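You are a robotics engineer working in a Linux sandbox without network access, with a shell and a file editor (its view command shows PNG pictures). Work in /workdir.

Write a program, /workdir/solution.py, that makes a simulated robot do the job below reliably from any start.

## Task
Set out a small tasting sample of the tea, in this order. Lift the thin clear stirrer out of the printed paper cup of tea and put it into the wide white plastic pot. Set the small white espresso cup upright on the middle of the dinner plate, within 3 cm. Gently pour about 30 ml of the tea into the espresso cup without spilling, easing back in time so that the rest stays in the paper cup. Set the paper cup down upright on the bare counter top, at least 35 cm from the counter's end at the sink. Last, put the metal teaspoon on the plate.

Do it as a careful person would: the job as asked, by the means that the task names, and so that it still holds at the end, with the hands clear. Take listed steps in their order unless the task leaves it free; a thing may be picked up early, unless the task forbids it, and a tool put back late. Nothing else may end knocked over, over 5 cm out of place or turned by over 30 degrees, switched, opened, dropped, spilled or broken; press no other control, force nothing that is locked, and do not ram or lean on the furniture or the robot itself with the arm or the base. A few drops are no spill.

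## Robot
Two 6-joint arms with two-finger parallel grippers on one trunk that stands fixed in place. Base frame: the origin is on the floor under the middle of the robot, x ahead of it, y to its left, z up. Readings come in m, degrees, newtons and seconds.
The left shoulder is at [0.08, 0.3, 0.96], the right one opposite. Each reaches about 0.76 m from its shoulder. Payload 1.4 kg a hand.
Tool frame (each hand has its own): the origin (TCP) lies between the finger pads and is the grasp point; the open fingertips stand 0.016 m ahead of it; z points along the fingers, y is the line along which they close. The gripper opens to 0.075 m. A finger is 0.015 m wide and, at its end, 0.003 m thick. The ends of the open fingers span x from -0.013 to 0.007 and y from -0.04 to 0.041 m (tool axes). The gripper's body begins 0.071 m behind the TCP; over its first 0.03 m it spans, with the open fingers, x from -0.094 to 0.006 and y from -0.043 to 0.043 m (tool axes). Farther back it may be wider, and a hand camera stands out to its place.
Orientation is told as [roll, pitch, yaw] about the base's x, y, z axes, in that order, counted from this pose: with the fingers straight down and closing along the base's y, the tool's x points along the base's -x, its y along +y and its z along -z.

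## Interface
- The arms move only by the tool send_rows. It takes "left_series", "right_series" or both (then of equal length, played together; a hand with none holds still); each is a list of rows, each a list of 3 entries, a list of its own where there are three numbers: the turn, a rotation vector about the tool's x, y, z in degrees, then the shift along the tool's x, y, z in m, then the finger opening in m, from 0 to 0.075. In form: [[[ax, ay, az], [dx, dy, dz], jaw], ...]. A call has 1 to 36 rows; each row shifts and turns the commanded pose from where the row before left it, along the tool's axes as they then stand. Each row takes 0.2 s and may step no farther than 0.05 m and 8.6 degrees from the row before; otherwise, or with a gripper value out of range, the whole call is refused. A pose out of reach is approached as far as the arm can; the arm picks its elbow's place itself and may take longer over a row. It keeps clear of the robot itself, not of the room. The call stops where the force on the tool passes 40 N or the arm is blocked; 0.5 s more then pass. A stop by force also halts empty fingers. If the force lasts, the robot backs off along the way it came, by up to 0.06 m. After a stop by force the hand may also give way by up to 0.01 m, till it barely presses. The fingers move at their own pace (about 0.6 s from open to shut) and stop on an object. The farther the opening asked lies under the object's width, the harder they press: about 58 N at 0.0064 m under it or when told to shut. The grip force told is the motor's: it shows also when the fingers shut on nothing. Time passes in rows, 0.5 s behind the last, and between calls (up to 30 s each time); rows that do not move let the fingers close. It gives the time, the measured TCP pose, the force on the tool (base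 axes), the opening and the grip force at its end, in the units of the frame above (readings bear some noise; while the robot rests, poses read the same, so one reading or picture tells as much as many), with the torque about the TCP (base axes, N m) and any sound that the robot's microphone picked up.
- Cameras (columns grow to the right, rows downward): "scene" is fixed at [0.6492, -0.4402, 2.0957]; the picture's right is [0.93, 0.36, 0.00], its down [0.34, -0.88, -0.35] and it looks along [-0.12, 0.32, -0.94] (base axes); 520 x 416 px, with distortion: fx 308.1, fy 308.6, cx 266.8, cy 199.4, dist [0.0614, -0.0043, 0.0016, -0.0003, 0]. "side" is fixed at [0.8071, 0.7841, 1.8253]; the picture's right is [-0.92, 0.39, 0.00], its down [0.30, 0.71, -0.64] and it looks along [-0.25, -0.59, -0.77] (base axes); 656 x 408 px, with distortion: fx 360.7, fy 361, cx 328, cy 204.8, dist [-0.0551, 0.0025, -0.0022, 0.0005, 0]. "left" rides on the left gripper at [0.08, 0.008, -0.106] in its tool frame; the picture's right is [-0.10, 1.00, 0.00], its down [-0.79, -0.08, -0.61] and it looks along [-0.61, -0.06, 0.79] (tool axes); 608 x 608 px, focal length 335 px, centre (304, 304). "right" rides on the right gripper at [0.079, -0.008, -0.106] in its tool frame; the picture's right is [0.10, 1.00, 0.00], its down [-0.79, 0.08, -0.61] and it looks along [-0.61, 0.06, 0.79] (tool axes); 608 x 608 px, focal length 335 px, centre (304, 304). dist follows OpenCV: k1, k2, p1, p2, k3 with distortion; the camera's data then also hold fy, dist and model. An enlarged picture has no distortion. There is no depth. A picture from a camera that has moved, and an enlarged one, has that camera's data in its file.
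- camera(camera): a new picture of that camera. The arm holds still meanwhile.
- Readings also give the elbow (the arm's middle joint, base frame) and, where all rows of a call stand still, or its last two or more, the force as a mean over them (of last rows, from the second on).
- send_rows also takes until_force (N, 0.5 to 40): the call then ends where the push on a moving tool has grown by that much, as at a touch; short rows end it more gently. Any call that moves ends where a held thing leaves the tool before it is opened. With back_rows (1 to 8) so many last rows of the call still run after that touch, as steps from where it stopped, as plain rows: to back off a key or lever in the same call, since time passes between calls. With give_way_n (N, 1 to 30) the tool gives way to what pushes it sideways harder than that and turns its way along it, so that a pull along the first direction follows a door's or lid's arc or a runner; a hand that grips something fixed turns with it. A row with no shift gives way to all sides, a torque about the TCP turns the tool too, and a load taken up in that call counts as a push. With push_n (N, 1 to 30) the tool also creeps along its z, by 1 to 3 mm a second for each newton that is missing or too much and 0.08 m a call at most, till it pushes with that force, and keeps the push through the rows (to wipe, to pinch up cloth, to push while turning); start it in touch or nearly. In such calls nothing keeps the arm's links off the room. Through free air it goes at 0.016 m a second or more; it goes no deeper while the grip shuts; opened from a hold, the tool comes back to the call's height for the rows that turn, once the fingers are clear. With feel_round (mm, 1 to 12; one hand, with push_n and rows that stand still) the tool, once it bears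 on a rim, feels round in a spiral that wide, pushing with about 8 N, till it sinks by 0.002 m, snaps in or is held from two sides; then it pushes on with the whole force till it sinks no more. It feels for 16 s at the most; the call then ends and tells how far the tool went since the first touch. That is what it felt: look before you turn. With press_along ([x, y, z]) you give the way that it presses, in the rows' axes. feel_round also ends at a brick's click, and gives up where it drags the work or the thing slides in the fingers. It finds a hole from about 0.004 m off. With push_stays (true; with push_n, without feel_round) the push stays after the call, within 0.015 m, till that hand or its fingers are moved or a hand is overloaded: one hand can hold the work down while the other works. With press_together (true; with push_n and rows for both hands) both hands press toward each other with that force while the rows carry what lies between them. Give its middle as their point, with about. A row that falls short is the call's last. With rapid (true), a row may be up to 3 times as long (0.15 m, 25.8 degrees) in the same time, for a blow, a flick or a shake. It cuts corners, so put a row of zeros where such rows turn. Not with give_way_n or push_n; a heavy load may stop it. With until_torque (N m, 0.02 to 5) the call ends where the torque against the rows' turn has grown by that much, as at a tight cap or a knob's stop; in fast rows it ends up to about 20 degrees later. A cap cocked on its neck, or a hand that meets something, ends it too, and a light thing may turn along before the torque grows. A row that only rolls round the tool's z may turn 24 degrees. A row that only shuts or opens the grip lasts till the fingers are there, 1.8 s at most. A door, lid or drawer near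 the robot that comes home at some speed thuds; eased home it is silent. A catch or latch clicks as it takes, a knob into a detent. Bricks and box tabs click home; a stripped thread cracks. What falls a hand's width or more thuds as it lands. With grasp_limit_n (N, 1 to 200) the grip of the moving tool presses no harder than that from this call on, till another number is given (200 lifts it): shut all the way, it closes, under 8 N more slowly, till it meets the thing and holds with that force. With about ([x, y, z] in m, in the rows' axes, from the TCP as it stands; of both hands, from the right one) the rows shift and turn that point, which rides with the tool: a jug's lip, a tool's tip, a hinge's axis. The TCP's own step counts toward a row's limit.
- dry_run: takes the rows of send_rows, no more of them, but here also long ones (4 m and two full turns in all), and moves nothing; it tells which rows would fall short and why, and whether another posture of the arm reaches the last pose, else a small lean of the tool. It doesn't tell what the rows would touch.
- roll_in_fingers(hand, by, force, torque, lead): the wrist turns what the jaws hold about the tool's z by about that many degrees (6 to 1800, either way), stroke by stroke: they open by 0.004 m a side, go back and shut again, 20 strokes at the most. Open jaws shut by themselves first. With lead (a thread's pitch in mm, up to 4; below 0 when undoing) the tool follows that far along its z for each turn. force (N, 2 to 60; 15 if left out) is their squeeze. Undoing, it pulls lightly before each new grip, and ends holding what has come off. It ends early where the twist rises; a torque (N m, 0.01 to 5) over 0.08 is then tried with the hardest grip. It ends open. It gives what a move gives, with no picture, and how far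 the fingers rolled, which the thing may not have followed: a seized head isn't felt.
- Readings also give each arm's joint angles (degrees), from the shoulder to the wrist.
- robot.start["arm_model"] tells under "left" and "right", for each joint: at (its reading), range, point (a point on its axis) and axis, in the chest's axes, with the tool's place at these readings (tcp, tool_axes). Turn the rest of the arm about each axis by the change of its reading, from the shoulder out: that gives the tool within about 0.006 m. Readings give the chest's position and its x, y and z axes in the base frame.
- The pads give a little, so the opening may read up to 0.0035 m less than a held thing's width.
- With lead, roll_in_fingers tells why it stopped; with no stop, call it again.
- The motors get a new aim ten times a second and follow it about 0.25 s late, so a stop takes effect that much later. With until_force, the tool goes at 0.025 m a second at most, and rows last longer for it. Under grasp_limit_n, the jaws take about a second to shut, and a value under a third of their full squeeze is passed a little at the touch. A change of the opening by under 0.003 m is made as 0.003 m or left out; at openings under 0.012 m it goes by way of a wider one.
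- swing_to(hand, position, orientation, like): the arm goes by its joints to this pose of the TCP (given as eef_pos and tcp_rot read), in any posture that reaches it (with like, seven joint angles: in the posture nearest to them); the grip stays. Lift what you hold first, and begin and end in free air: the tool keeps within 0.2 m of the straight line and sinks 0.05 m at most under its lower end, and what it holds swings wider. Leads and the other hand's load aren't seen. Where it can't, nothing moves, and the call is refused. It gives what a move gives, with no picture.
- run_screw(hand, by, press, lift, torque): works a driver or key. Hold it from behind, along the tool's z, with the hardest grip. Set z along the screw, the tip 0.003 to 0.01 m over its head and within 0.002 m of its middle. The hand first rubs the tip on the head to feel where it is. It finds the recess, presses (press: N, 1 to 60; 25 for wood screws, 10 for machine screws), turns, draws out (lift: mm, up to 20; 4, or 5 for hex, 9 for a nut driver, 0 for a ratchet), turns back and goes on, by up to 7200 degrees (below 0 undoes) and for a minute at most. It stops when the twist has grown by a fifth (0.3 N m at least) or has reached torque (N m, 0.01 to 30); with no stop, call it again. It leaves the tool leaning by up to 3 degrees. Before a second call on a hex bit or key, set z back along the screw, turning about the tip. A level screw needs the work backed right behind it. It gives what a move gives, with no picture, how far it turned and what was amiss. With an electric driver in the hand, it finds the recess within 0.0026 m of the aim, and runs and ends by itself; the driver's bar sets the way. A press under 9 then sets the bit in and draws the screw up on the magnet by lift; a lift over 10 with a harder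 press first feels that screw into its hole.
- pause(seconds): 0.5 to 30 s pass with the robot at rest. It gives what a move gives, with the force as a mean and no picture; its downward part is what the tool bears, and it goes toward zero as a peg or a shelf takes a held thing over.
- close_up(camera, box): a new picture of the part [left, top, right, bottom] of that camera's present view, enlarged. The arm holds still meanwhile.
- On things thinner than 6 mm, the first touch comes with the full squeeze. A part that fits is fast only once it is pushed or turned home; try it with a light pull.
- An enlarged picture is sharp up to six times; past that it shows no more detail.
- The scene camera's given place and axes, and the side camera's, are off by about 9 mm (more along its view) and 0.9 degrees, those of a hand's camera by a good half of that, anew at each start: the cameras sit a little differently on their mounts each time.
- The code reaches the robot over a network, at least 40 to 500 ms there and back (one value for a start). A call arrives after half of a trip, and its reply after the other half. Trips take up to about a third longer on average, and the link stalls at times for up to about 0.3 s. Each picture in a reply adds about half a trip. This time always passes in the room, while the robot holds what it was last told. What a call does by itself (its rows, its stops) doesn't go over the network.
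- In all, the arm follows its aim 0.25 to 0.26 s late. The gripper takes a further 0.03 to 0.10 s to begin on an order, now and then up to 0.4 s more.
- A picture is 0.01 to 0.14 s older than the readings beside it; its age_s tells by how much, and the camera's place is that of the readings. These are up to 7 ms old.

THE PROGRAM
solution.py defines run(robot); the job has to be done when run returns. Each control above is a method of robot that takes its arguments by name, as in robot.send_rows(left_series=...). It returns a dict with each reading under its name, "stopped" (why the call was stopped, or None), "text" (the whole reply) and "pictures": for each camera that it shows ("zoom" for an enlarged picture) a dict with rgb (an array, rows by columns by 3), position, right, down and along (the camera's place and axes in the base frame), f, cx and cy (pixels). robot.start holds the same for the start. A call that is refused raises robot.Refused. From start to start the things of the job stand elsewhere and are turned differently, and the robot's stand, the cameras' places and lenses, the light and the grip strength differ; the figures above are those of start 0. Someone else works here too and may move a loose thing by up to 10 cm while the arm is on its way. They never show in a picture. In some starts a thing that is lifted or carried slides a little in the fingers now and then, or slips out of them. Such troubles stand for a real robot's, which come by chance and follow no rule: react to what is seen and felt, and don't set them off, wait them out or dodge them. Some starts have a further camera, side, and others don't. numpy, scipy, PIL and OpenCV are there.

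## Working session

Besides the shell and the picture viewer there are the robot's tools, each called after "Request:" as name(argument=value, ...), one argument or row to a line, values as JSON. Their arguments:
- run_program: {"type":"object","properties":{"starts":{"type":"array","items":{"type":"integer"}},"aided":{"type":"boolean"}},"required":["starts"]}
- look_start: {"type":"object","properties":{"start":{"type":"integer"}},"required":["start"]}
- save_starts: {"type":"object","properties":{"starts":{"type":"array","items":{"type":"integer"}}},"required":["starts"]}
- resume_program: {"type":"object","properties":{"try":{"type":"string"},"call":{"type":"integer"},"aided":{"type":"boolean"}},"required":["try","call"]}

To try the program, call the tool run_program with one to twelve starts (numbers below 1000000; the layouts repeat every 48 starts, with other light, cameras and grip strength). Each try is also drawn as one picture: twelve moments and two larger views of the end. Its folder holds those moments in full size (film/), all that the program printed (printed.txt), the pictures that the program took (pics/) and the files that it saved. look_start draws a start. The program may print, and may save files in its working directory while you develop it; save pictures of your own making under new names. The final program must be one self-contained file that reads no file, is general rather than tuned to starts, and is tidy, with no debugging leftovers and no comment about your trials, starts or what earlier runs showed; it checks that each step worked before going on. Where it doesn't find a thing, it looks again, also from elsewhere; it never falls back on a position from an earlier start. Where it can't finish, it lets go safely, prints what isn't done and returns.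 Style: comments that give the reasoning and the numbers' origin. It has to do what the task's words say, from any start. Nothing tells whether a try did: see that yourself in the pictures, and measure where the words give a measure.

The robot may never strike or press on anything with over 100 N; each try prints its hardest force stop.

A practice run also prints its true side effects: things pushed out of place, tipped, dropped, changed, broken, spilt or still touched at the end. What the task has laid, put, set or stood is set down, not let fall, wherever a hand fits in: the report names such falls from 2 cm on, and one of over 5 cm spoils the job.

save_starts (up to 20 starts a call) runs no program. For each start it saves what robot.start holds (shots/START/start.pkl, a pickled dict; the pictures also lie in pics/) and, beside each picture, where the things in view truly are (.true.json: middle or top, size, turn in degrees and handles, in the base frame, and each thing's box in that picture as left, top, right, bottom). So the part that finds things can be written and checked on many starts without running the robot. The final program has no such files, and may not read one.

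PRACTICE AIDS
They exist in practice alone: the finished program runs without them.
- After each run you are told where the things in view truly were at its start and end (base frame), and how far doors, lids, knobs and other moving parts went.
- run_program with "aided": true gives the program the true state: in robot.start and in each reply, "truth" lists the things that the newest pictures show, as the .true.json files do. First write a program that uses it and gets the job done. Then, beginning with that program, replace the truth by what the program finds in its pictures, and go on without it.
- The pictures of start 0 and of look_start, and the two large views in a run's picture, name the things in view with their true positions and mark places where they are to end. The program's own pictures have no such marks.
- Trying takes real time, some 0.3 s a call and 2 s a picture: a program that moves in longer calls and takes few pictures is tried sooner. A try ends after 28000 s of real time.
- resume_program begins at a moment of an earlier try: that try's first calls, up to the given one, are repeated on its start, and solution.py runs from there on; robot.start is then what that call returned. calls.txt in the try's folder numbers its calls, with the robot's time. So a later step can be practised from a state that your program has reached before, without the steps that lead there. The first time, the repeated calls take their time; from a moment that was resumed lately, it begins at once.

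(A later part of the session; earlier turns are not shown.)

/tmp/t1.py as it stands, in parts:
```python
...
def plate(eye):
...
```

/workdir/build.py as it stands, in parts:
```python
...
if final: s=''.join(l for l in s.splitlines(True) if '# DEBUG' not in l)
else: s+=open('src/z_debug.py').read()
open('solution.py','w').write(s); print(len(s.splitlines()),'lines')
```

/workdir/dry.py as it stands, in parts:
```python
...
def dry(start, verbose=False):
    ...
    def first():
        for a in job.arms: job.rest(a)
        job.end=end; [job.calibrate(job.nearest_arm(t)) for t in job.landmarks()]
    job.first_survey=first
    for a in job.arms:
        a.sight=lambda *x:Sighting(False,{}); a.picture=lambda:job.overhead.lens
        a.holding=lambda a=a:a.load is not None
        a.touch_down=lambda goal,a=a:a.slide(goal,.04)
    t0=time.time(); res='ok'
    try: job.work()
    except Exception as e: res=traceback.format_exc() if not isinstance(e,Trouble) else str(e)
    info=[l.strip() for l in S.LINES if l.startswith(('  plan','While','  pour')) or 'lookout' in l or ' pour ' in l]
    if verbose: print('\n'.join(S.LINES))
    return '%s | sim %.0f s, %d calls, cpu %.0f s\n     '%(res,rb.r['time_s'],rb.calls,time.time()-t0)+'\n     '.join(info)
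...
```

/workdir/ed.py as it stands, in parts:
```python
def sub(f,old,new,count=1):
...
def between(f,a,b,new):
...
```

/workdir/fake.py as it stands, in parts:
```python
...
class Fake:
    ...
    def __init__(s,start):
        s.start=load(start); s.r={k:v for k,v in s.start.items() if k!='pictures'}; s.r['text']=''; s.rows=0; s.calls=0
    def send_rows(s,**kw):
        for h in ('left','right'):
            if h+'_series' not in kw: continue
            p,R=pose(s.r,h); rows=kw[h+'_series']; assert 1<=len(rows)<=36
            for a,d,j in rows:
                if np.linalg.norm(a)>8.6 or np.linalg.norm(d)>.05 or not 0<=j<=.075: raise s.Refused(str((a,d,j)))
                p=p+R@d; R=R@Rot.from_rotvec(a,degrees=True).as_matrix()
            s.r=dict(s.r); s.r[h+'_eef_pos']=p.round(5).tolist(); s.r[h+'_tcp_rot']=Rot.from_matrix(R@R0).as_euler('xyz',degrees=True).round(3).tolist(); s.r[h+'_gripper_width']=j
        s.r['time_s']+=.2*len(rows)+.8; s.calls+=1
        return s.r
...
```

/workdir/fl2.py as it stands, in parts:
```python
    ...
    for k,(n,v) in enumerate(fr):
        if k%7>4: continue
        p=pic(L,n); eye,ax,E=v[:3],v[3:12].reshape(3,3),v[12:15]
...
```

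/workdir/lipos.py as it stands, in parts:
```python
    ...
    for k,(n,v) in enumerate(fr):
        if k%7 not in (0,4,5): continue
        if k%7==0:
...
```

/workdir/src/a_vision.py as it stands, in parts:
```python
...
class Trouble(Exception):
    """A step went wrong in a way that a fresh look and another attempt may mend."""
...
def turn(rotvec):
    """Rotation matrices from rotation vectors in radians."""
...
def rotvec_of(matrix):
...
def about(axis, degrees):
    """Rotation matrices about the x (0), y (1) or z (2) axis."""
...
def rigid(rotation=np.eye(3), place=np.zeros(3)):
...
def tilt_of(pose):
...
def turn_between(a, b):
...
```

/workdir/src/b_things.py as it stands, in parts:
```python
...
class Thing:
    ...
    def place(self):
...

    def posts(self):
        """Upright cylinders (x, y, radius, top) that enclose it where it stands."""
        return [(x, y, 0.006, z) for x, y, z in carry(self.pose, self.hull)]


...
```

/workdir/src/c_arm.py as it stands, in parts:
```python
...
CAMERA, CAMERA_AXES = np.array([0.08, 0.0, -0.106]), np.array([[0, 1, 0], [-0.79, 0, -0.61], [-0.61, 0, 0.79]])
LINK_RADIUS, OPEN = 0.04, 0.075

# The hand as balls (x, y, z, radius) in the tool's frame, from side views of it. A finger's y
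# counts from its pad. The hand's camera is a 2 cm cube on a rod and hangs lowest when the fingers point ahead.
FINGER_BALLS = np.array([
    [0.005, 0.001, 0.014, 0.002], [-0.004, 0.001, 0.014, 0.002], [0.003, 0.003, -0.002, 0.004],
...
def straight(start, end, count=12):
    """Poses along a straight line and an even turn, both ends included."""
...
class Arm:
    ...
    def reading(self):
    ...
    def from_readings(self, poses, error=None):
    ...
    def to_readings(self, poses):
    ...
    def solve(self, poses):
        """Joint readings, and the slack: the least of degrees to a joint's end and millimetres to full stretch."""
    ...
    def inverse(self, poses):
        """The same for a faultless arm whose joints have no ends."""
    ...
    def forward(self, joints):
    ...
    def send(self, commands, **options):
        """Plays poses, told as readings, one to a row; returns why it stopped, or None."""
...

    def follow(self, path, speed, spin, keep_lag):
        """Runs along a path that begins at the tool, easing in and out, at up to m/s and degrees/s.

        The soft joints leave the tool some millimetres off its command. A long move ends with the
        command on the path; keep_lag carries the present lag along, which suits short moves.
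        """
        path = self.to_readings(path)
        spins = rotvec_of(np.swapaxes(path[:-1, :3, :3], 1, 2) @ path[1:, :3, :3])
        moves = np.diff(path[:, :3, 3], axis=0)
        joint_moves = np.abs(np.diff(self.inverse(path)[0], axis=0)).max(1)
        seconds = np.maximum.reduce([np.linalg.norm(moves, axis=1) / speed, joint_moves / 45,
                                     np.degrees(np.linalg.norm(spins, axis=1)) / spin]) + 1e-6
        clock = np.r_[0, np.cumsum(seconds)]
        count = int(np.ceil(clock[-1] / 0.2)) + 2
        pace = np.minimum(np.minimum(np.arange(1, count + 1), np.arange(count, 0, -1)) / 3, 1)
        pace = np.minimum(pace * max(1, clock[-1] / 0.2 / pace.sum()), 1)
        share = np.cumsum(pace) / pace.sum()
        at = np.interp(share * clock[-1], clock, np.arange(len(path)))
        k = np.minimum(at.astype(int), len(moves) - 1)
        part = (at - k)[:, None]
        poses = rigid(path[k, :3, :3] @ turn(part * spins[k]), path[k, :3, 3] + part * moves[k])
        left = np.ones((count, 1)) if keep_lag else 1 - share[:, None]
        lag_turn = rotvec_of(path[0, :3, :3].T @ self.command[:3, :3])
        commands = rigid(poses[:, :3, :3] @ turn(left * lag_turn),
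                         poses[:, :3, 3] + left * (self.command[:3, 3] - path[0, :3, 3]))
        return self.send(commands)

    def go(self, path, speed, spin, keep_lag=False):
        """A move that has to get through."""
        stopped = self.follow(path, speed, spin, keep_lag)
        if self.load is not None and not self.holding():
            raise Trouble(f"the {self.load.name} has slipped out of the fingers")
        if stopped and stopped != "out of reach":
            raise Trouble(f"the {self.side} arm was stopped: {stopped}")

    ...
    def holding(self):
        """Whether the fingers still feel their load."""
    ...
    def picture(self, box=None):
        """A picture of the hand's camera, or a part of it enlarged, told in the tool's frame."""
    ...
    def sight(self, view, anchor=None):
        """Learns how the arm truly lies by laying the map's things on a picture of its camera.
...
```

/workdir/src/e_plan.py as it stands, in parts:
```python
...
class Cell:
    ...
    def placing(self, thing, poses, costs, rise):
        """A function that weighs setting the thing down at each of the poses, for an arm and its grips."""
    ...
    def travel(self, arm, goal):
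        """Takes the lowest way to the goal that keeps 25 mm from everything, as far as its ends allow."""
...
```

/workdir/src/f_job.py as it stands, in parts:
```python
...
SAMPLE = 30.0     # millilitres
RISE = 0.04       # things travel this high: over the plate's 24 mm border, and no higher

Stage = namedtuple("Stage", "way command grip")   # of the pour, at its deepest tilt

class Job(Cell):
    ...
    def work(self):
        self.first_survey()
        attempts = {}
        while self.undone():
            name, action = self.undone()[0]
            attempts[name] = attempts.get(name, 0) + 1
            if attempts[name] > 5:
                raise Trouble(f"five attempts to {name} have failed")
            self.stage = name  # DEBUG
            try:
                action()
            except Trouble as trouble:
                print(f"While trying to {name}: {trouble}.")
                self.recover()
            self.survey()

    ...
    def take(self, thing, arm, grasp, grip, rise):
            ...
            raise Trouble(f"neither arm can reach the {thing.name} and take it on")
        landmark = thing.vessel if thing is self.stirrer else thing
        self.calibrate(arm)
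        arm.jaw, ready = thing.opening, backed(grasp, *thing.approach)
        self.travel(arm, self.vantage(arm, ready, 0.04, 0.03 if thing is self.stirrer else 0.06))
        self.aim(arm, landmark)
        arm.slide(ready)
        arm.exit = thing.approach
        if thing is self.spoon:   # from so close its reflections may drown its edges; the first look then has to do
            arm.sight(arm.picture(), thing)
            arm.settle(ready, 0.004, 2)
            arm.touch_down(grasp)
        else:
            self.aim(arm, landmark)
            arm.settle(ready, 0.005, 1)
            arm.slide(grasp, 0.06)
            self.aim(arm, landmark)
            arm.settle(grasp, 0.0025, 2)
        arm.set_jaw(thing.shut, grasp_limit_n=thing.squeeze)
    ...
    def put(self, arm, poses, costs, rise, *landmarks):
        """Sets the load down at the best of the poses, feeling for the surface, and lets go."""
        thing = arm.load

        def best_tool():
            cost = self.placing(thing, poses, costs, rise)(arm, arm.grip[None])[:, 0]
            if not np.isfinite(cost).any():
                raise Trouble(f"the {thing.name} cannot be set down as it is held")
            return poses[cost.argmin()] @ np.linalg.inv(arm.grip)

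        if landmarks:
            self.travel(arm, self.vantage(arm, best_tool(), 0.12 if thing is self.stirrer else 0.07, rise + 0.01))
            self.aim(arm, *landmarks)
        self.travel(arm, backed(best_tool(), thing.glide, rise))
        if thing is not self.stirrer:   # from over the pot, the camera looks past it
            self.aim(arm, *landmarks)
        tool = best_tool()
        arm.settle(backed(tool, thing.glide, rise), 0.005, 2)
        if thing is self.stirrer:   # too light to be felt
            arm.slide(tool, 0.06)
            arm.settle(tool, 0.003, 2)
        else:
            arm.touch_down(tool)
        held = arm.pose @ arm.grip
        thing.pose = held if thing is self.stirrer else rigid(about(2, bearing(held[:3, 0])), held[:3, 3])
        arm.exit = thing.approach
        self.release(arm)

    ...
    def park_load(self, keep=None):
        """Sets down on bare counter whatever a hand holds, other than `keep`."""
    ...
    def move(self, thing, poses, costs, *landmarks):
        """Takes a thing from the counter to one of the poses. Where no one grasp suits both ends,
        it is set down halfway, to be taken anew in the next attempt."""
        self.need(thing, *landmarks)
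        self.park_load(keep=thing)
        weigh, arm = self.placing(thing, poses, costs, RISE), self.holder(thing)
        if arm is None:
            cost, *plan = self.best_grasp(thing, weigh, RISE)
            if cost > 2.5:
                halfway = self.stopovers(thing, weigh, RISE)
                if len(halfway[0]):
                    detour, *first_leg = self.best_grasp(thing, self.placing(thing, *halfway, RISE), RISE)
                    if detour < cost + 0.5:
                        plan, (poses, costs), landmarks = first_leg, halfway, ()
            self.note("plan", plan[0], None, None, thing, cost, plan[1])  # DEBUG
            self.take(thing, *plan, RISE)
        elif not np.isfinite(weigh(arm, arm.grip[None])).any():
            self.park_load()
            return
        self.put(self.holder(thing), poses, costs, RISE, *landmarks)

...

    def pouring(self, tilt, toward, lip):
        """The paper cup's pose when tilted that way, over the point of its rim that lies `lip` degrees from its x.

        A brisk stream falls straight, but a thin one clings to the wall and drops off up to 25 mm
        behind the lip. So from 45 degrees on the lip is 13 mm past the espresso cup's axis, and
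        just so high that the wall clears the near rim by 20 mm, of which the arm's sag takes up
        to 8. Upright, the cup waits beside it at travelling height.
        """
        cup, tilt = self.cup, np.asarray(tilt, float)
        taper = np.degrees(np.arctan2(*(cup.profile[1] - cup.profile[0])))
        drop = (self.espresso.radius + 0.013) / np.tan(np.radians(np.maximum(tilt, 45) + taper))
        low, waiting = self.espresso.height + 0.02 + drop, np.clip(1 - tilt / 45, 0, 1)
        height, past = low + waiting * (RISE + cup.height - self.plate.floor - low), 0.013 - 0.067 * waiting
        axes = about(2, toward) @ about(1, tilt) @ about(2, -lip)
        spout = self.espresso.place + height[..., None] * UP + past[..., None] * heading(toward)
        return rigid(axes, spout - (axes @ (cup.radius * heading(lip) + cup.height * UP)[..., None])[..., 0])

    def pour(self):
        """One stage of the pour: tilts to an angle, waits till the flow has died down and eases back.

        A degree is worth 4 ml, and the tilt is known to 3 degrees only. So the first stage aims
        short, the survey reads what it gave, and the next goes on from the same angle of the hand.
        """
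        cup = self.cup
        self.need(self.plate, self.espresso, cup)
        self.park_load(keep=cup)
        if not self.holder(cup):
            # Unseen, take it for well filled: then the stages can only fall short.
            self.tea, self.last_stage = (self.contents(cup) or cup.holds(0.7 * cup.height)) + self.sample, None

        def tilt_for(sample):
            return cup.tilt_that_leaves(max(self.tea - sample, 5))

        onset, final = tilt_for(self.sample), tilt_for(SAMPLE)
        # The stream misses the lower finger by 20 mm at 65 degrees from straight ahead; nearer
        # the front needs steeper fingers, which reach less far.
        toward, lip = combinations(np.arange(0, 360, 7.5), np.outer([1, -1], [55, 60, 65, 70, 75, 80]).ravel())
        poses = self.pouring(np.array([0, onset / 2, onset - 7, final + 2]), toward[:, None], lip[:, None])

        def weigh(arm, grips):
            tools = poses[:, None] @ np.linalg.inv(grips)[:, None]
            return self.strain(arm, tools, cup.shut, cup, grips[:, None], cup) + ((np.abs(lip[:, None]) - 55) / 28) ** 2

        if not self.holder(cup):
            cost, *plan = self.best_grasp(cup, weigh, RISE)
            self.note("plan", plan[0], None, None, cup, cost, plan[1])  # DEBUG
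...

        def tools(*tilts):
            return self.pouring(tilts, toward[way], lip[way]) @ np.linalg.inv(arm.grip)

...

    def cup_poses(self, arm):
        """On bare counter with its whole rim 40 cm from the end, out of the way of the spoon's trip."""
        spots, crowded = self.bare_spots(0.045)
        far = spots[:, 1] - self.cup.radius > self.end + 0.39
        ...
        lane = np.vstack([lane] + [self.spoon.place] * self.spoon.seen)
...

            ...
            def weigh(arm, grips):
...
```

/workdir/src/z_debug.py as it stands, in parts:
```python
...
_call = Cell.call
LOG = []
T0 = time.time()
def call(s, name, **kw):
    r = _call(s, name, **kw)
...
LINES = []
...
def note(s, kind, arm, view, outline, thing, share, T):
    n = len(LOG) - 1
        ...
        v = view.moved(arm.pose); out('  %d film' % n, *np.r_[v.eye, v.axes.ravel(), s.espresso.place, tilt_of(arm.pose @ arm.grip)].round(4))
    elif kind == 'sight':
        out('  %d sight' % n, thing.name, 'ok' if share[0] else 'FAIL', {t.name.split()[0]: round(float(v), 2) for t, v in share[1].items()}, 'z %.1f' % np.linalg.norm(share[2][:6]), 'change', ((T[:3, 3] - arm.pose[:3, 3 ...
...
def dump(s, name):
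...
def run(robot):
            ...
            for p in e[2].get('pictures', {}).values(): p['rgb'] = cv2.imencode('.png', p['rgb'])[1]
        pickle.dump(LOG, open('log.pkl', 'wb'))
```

```bash
cd /workdir && cp -r src src_bak_021 && cat > t.py <<'E'
from ed import *
sub('c_arm.py',"LINK_RADIUS, OPEN = 0.04, 0.075\n","""LINK_RADIUS, OPEN = 0.04, 0.075
# By how many degrees each joint's command has to lead for it to turn down, and up: its friction
# and its sag, from commands and readings over the counter. The shoulder's band is worth 17 mm.
LEAD = np.array([[-0.25, -1.5, -0.5, -1.4, -0.5, -0.55], [0.3, 0.1, 0.5, -0.4, 0.7, 0.4]])
""")
between('c_arm.py','    def follow(self','    def go(self','''    def follow(self, path, speed, spin, keep_lag):
        """Runs along a path that begins at the tool, easing in and out, at up to m/s and degrees/s."""
        path = self.to_readings(path)
        spins = rotvec_of(np.swapaxes(path[:-1, :3, :3], 1, 2) @ path[1:, :3, :3])
        moves = np.diff(path[:, :3, 3], axis=0)
        joint_moves = np.abs(np.diff(self.inverse(path)[0], axis=0)).max(1)
        seconds = np.maximum.reduce([np.linalg.norm(moves, axis=1) / speed, joint_moves / 45,
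                                     np.degrees(np.linalg.norm(spins, axis=1)) / spin]) + 1e-6
        clock = np.r_[0, np.cumsum(seconds)]
        count = int(np.ceil(clock[-1] / 0.2)) + 2
        pace = np.minimum(np.minimum(np.arange(1, count + 1), np.arange(count, 0, -1)) / 3, 1)
        pace = np.minimum(pace * max(1, clock[-1] / 0.2 / pace.sum()), 1)
        at = np.interp(np.cumsum(pace) / pace.sum() * clock[-1], clock, np.arange(len(path)))
        k = np.minimum(at.astype(int), len(moves) - 1)
        part = (at - k)[:, None]
        poses = rigid(path[k, :3, :3] @ turn(part * spins[k]), path[k, :3, 3] + part * moves[k])
        stopped = self.send(self.leading(poses, keep_lag))
        self.cell.note("lead", self, None, None, None, (keep_lag, poses), None)  # DEBUG
        return stopped

    def leading(self, poses, keep_lag):
        """Commands that bring the soft joints to these readings: each runs ahead of its joint,
        the way that it turns. A lag beyond the usual fades out, unless it is to be kept."""
        joints = self.inverse(np.concatenate([self.reading()[None], poses]))[0]
        lead, commands = self.inverse(self.command)[0] - joints[0], [self.command]
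        excess = np.array([np.minimum(lead - LEAD[0], 0), np.maximum(lead - LEAD[1], 0)])
        for aim, step, left in zip(joints[1:], np.diff(joints, axis=0), np.linspace(1, keep_lag, len(joints))[1:]):
            lead = np.clip(lead + 4 * step, *(LEAD + left * excess))
            command = self.forward(np.clip(aim + lead, *self.limits.T))
            rows = max(np.linalg.norm((command - commands[-1])[:3, 3]) / 0.049, turn_between(command, commands[-1]) / 8.5)
            commands.extend(straight(commands[-1], command, int(rows) + 2)[1:])
        return np.array(commands[1:])

''')
sub('z_debug.py',"    elif kind == 'sight':","""    elif kind == 'lead':
        J = arm.inverse(share[1])[0]; now = arm.inverse(arm.reading())[0]
        LEADS.append((n, arm.side, getattr(arm.load, 'name', None), share[0], J, arm.inverse(arm.command)[0], now))
        LINES[-1] += ' miss %s' % ((arm.reading() - share[1][-1])[:3, 3] * 1000).round()
    elif kind == 'sight':""")
sub('z_debug.py',"LOG = []\n","LOG = []\nLEADS = []\n")
sub('z_debug.py',"        pickle.dump(LOG, open('log.pkl', 'wb'))","        pickle.dump(LOG, open('log.pkl', 'wb')); pickle.dump(LEADS, open('leads.pkl', 'wb'))")

sub('f_job.py','''Stage = namedtuple("Stage", "way command grip")''','''Stage = namedtuple("Stage", "way reading grip")''')
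sub('f_job.py','''attempts[name] > 5:
                raise Trouble(f"five attempts''','''attempts[name] > 8:
                raise Trouble(f"eight attempts''')
sub('f_job.py','''        if thing is self.spoon:   # from so close its reflections may drown its edges; the first look then has to do
            arm.sight(arm.picture(), thing)
''','''        if thing is self.spoon:   # from so close its reflections may drown most edges; the first look then has to do
            if arm.sight(arm.picture(), thing).shares.get(thing, 1) < 0.12:
                raise Trouble(f"the {thing.name} is no longer where it was")
''')
between('f_job.py','''        def best_tool():''','''        if landmarks:''','''        def best_tool():
            grips, awry = thing.landings(arm.grip)
            cost = self.placing(thing, poses, costs, rise)(arm, grips) + awry
            if not np.isfinite(cost).any():
                raise Trouble(f"the {thing.name} cannot be set down as it is held")
            pose, grip = np.unravel_index(cost.argmin(), cost.shape)
            return poses[pose] @ np.linalg.inv(grips[grip])

''')
sub('f_job.py','''np.isfinite(weigh(arm, arm.grip[None])).any():
            self.park_load()
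            return''','''np.isfinite(weigh(arm, thing.landings(arm.grip)[0])).any():
            self.park_load()
            return''')
sub('b_things.py','''    def posts(self):
        """Upright cylinders''','''    def landings(self, grip):
        """The grips to reckon with when it is set down from this one, and a cost for each."""
        return grip[None], 0.0

    def posts(self):
        """Upright cylinders''')
sub('b_things.py','''    def posts(self):
        return [(*self.place[:2], self.radius, self.place[2] + self.height)]''','''    def landings(self, grip):
        """Once it has swung between the pads, it may have to land on an edge of its foot.
        From 12 degrees it drops flat by 5 mm; it would topple at 30."""
        lean = np.arange(-12, 13, 3.0)
        edge = self.profile[0, 0] * np.abs(np.sin(np.radians(lean)))
        return rigid(about(1, lean) @ grip[:3, :3], grip[:3, 3] - edge[:, None] * grip[:3, 2]), (lean / 5) ** 2

    def posts(self):
        return [(*self.place[:2], self.radius, self.place[2] + self.height)]''')

between('f_job.py','    def pouring(self','        cup, tilt = self.cup','''    def pouring(self, tilt, toward, lip, clearance):
        """The paper cup's pose when tilted that way, over the point of its rim that lies `lip` degrees from its x.

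        A brisk stream flies 12 mm ahead, but a thin one clings to the wall and leaves it slanting
        backward. So from 45 degrees on the lip is 12 mm past the espresso cup's axis, and just so
        high that the wall clears the near rim. Upright, the cup waits beside it at travelling height.
        """
''')
sub('f_job.py','''(self.espresso.radius + 0.013) /''','''(self.espresso.radius + 0.012) /''')
sub('f_job.py','''self.espresso.height + 0.02 + drop''','''self.espresso.height + clearance + drop''')
sub('f_job.py','''0.013 - 0.067 * waiting''','''0.012 - 0.066 * waiting''')
sub('f_job.py','''        A degree is worth 4 ml, and the tilt is known to 3 degrees only. So the first stage aims
        short,''','''        A degree is worth 4 ml, and the tilt may be told up to 2 degrees wrong. So the first stage aims
        short,''')
sub('f_job.py','''self.pouring(np.array([0, onset / 2, onset - 7, final + 2]), toward[:, None], lip[:, None])''','''self.pouring(np.array([0, onset / 2, onset - 7, final + 2]), toward[:, None], lip[:, None],
                             np.array([HIGH, HIGH, HIGH, LOW]))''')
sub('f_job.py','''RISE = 0.04 ''','''HIGH, LOW = 0.02, 0.009   # of the paper cup's wall over the espresso cup's rim: on the way, and while it pours
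RISE = 0.04 ''')
between('f_job.py','        def tools(*tilts):','    def cup_poses','''        def tools(tilts, clearance):
            return self.pouring(tilts, toward[way], lip[way], clearance) @ np.linalg.inv(arm.grip)

        def tip(to, clearance, spin):
            tilts = np.linspace(tilt_of(arm.pose @ arm.grip), to, 6)[1:]
            arm.go(np.concatenate([arm.pose[None], tools(tilts, clearance)]), 0.08, spin, keep_lag=clearance == LOW)

        self.note("pour", arm, None, None, cup, (self.tea, onset, final, toward[way], lip[way], cost.min(), arm.solve(tools([0, onset / 2, onset - 7, final + 2], LOW))[1].min(), 1000 * np.linalg.norm((self.plate.place - arm.root)[:2]), 1000 * np.linalg.norm((self.espresso.place - self.plate.place)[:2])), None)  # DEBUG
        self.travel(arm, tools(0, HIGH))
        self.aim(arm, self.plate, self.espresso)
        try:
            tip(onset - 9, HIGH, 14)
            self.aim(arm, self.plate, self.espresso)
            tip(onset - 5, LOW, 8)
            # The squeezed rim forms a spout, over which the tea runs a little early.
            error, wanted = -0.6, SAMPLE - 0.45 * (SAMPLE - self.sample)
            if self.last_stage:
                has_slid = turn_between(self.last_stage.grip, arm.grip) > 3   # less is the measurement's scatter
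                error = tilt_of(arm.from_readings(self.last_stage.reading) @ (self.last_stage.grip if has_slid else arm.grip)) - onset
                wanted = SAMPLE if self.sample > 3 else wanted   # with no flow yet, the error may be larger still
            self.unread = True
            tip(tilt_for(wanted) + error, LOW, 5)
            self.last_stage = Stage(way, arm.reading(), arm.grip)
            self.note("tilt", arm, None, None, cup, (wanted, error, tilt_for(wanted) + error, tilt_of(arm.pose @ arm.grip)), None)  # DEBUG
            self.note("film", arm, arm.picture(), None, cup, 0, None)  # DEBUG
            self.call("pause", seconds=2.0)
            self.note("film", arm, arm.picture(), None, cup, 0, None)  # DEBUG
        finally:
            if arm.holding():
                tip(min(tilt_of(arm.pose @ arm.grip), onset - 10), HIGH - 0.005, 10)
                self.note("film", arm, arm.picture(), None, cup, 0, None)  # DEBUG
                tip(0, HIGH, 18)

''')
sub('f_job.py','onset / 2, onset - 7, final + 2]), toward','onset / 2, onset - 9, final + 2]), toward')
E
python t.py && python build.py && sed -i 's/k%7 not in (0,4,5)/k%3 not in (0,2)/; s/k%7==0/k%3==0/' lipos.py && sed -i 's/if k%7>4: continue/if k%3==0: continue/' fl2.py && cat > t2.py <<'E'
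s=open('fake.py').read()
s=s.replace("s.r=dict(s.r); s.r[h+'_eef_pos']","s.cmd[h]=(p,R); p,R=s.soft(h,p,R)\n            s.r=dict(s.r); s.r[h+'_eef_pos']")
s=s.replace("p,R=pose(s.r,h); rows","p,R=s.cmd.get(h) or pose(s.r,h); rows").replace("s.rows=0;","s.rows=0; s.cmd={}; s.soft=lambda h,p,R:(p,R);")
open('fake.py','w').write(s)
s=open('dry.py').read()
s=s.replace("    t0=time.time(); res='ok'","""    def soft(h,p,R):
        a=job.arms[h=='left']; c=a.inverse(rigid(R,p))[0]; q=a.inverse(a.reading())[0]
        T=a.forward(c-np.clip(c-q,*LEAD)); return T[:3,3],T[:3,:3]
    rb.soft=soft
    t0=time.time(); res='ok'""")
open('dry.py','w').write(s)
E
python t2.py; (python dry.py 4 19 28 32 41 21 > /tmp/a.txt &) ; python dry.py 5 10 23 25 36 38; sleep 15; cat /tmp/a.txt
```

```text
1929 lines
5 ok | sim 201 s, 72 calls, cpu 7 s
     plan stirrer right 0.35 az -38.0 pitch 35.0
     plan espresso cup right 0.15 az 11.0 pitch 43.0
     29 lookout [ 0.45  0.54 -0.44  1.05 53.19 66.02]
     plan paper cup right 0.64 az -15.0 pitch 30.0
     36 pour [ 70.    57.62  65.75 292.5  -60.     0.55  40.83 623.81   0.  ]
     44 lookout [ 0.92  0.59 -0.09  1.09 53.28 97.58]
     46 pour [ 70.    62.14  65.75 292.5  -60.     0.55  40.83 623.81   0.  ]
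     54 lookout [ 0.92  0.59 -0.09  1.09 53.28 97.58]
     plan teaspoon right 0.54 az -67.0 pitch 45.0
10 ok | sim 204 s, 73 calls, cpu 9 s
     plan stirrer right 0.43 az -38.0 pitch 35.0
     plan espresso cup right 0.29 az -0.0 pitch 37.0
     29 lookout [ 0.45  0.47 -0.51  1.05 50.97 65.04]
     plan paper cup right 0.85 az -22.0 pitch 30.0
     36 pour [ 70.    57.62  65.75  90.    65.     0.77  26.49 653.43   0.  ]
     44 lookout [  1.08   0.56  -0.19   1.09  47.75 -98.43]
     46 pour [ 70.    62.14  65.75  90.    65.     0.76  26.64 653.43   0.  ]
     54 lookout [  1.08   0.56  -0.19   1.09  47.75 -98.43]
     plan teaspoon right 0.56 az -30.0 pitch 45.0
23 ok | sim 210 s, 73 calls, cpu 5 s
     plan stirrer right 0.44 az -30.0 pitch 28.0
     plan espresso cup right 0.97 az -21.0 pitch 32.0
     29 lookout [  0.44   0.51  -0.39   1.05  52.61 -65.04]
     plan paper cup right 1.48 az -15.0 pitch 30.0
     36 pour [ 70.    57.62  65.75  97.5   75.     1.38  18.34 695.92  15.  ]
     44 lookout [  0.95   0.57  -0.12   1.09  49.59 -97.58]
     46 pour [ 70.    62.14  65.75  97.5   75.     1.35  19.27 695.92  15.  ]
     54 lookout [  0.95   0.57  -0.12   1.09  49.59 -97.58]
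     plan teaspoon right 1.11 az -8.0 pitch 40.0
25 ok | sim 208 s, 72 calls, cpu 6 s
     plan stirrer right 0.38 az -38.0 pitch 35.0
     plan espresso cup right 0.36 az -3.0 pitch 32.0
     29 lookout [  0.44   0.51  -0.39   1.05  52.62 -65.04]
     plan paper cup right 1.3 az -15.0 pitch 30.0
     36 pour [ 70.    57.62  65.75 285.   -70.     1.2   12.34 686.49  10.  ]
     44 lookout [ 0.95  0.63 -0.03  1.09 49.51 97.58]
     46 pour [ 70.    62.14  65.75 285.   -70.     1.19  12.34 686.49  10.  ]
     54 lookout [ 0.95  0.63 -0.03  1.09 49.51 97.58]
     plan teaspoon right 0.93 az -20.0 pitch 40.0
36 ok | sim 208 s, 73 calls, cpu 6 s
     plan stirrer right 0.33 az -38.0 pitch 35.0
     plan espresso cup right 0.88 az 8.0 pitch 32.0
     30 lookout [  0.44   0.51  -0.39   1.05  52.62 -65.04]
     plan paper cup right 1.69 az -15.0 pitch 25.0
     37 pour [ 70.    57.62  65.75 285.   -70.     1.11  16.96 699.92  10.01]
     45 lookout [ 1.06  0.57 -0.05  1.21 50.44 98.16]
     47 pour [ 70.    62.14  65.75 285.   -70.     1.09  16.96 699.92  10.01]
     55 lookout [ 1.06  0.57 -0.05  1.21 50.44 98.16]
     plan teaspoon right 1.28 az -1.0 pitch 40.0
38 ok | sim 208 s, 73 calls, cpu 6 s
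     plan stirrer right 0.36 az -30.0 pitch 35.0
     plan espresso cup right 0.77 az 56.0 pitch 32.0
     29 lookout [ 0.39  0.52 -0.34  1.05 49.84  0.  ]
     plan paper cup right 1.46 az -8.0 pitch 30.0
     37 pour [ 70.    57.62  65.75 292.5  -75.     1.36  15.76 696.71  15.01]
     45 lookout [ 0.92  0.56  0.01  1.13 51.5  96.44]
     47 pour [ 70.    62.14  65.75 292.5  -75.     1.35  15.76 696.71  15.01]
     55 lookout [ 0.92  0.56  0.01  1.13 51.5  96.44]
     plan teaspoon right 1.47 az -60.0 pitch 40.0
4 ok | sim 252 s, 86 calls, cpu 8 s
     plan stirrer right 1.22 az -8.0 pitch 20.0
     plan espresso cup left 1.16 az -60.0 pitch 28.0
     31 lookout [ 0.46  0.65 -0.1   1.05 50.47 67.55]
     plan paper cup left 2.79 az -38.0 pitch 25.0
     38 pour [ 70.    57.62  65.75  75.    80.     1.89  11.76 717.6   10.  ]
     46 lookout [ 1.13  0.6   0.01  1.21 48.42 98.16]
     48 pour [ 70.    62.14  65.75  75.    80.     1.84  12.36 717.6   10.  ]
     56 lookout [ 1.13  0.6   0.01  1.21 48.42 98.16]
     plan teaspoon right inf az 59.0 pitch 60.0
     plan teaspoon left 1.39 az -15.0 pitch 40.0
19 ok | sim 248 s, 85 calls, cpu 6 s
     plan stirrer right 1.21 az -8.0 pitch 20.0
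     plan espresso cup left 0.58 az 14.0 pitch 32.0
     31 lookout [ 0.44  0.59 -0.05  1.05 52.52 66.71]
     plan paper cup left 1.31 az -30.0 pitch 30.0
     38 pour [ 70.    57.62  65.75 270.   -70.     1.25  14.86 681.63   5.01]
     46 lookout [ 1.17  0.58  0.04  1.21 47.77 98.16]
     48 pour [ 70.    62.14  65.75 270.   -70.     1.21  15.57 681.63   5.01]
     56 lookout [ 1.17  0.58  0.04  1.21 47.77 98.16]
     plan teaspoon right inf az 49.0 pitch 45.0
     plan teaspoon left 0.97 az 0.0 pitch 40.0
28 ok | sim 251 s, 85 calls, cpu 6 s
     plan stirrer right 1.01 az -8.0 pitch 20.0
     plan espresso cup left 0.87 az -51.0 pitch 28.0
     31 lookout [  0.44   0.59  -0.05   1.05  52.5  -66.71]
     plan paper cup left 2.29 az -30.0 pitch 25.0
     38 pour [ 70.    57.62  65.75 270.   -80.     1.77  13.68 720.02  15.01]
     46 lookout [  1.21   0.52   0.11   1.21  47.15 -98.16]
     48 pour [ 70.    62.14  65.75 270.   -80.     1.74  14.21 720.02  15.01]
     56 lookout [  1.21   0.52   0.11   1.21  47.15 -98.16]
     plan teaspoon right inf az 71.0 pitch 60.0
     plan teaspoon left 1.7 az -75.0 pitch 40.0
32 ok | sim 228 s, 75 calls, cpu 4 s
     plan stirrer right 0.73 az -16.0 pitch 35.0
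     plan espresso cup left 0.88 az -61.0 pitch 32.0
     31 lookout [  0.45   0.47  -0.09   1.05  50.73 -65.04]
     plan paper cup left 1.73 az -38.0 pitch 25.0
     38 pour [ 70.    57.62  65.75 262.5  -70.     1.21  13.94 707.58  15.  ]
     46 lookout [  1.02   0.6    0.15   1.09  48.78 -98.43]
     48 pour [ 70.    62.14  65.75 262.5  -70.     1.17  13.94 707.58  15.  ]
     56 lookout [  1.02   0.6    0.15   1.09  48.78 -98.43]
     plan teaspoon left 2.18 az -15.0 pitch 40.0
41 ok | sim 203 s, 73 calls, cpu 8 s
     plan stirrer right 0.53 az -38.0 pitch 35.0
     plan espresso cup right 0.98 az 15.0 pitch 28.0
     29 lookout [  0.45   0.5   -0.43   1.05  50.99 -65.04]
     plan paper cup right 2.03 az -22.0 pitch 25.0
     36 pour [ 70.    57.62  65.75  90.    75.     1.48  11.   712.03  10.  ]
     44 lookout [ 1.39  0.58 -0.04  1.21 44.99 98.16]
     46 pour [ 70.    62.14  65.75  90.    75.     1.46  11.   712.03  10.  ]
     54 lookout [ 1.39  0.58 -0.04  1.21 44.99 98.16]
     plan teaspoon right 2.06 az -73.0 pitch 40.0
21 ok | sim 208 s, 73 calls, cpu 7 s
     plan stirrer right 0.43 az -38.0 pitch 35.0
     plan espresso cup right 0.58 az 53.0 pitch 32.0
     29 lookout [  0.44   0.51  -0.39   1.05  52.64 -65.04]
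     plan paper cup right 1.39 az -15.0 pitch 30.0
     36 pour [ 70.    57.62  65.75  97.5   70.     1.3   13.8  687.1   10.01]
     44 lookout [  0.92   0.57  -0.12   1.09  50.62 -97.58]
     46 pour [ 70.    62.14  65.75  97.5   70.     1.26  14.37 687.1   10.01]
     54 lookout [  0.92   0.57  -0.12   1.09  50.62 -97.58]
     plan teaspoon right 1.04 az -28.0 pitch 40.0
```

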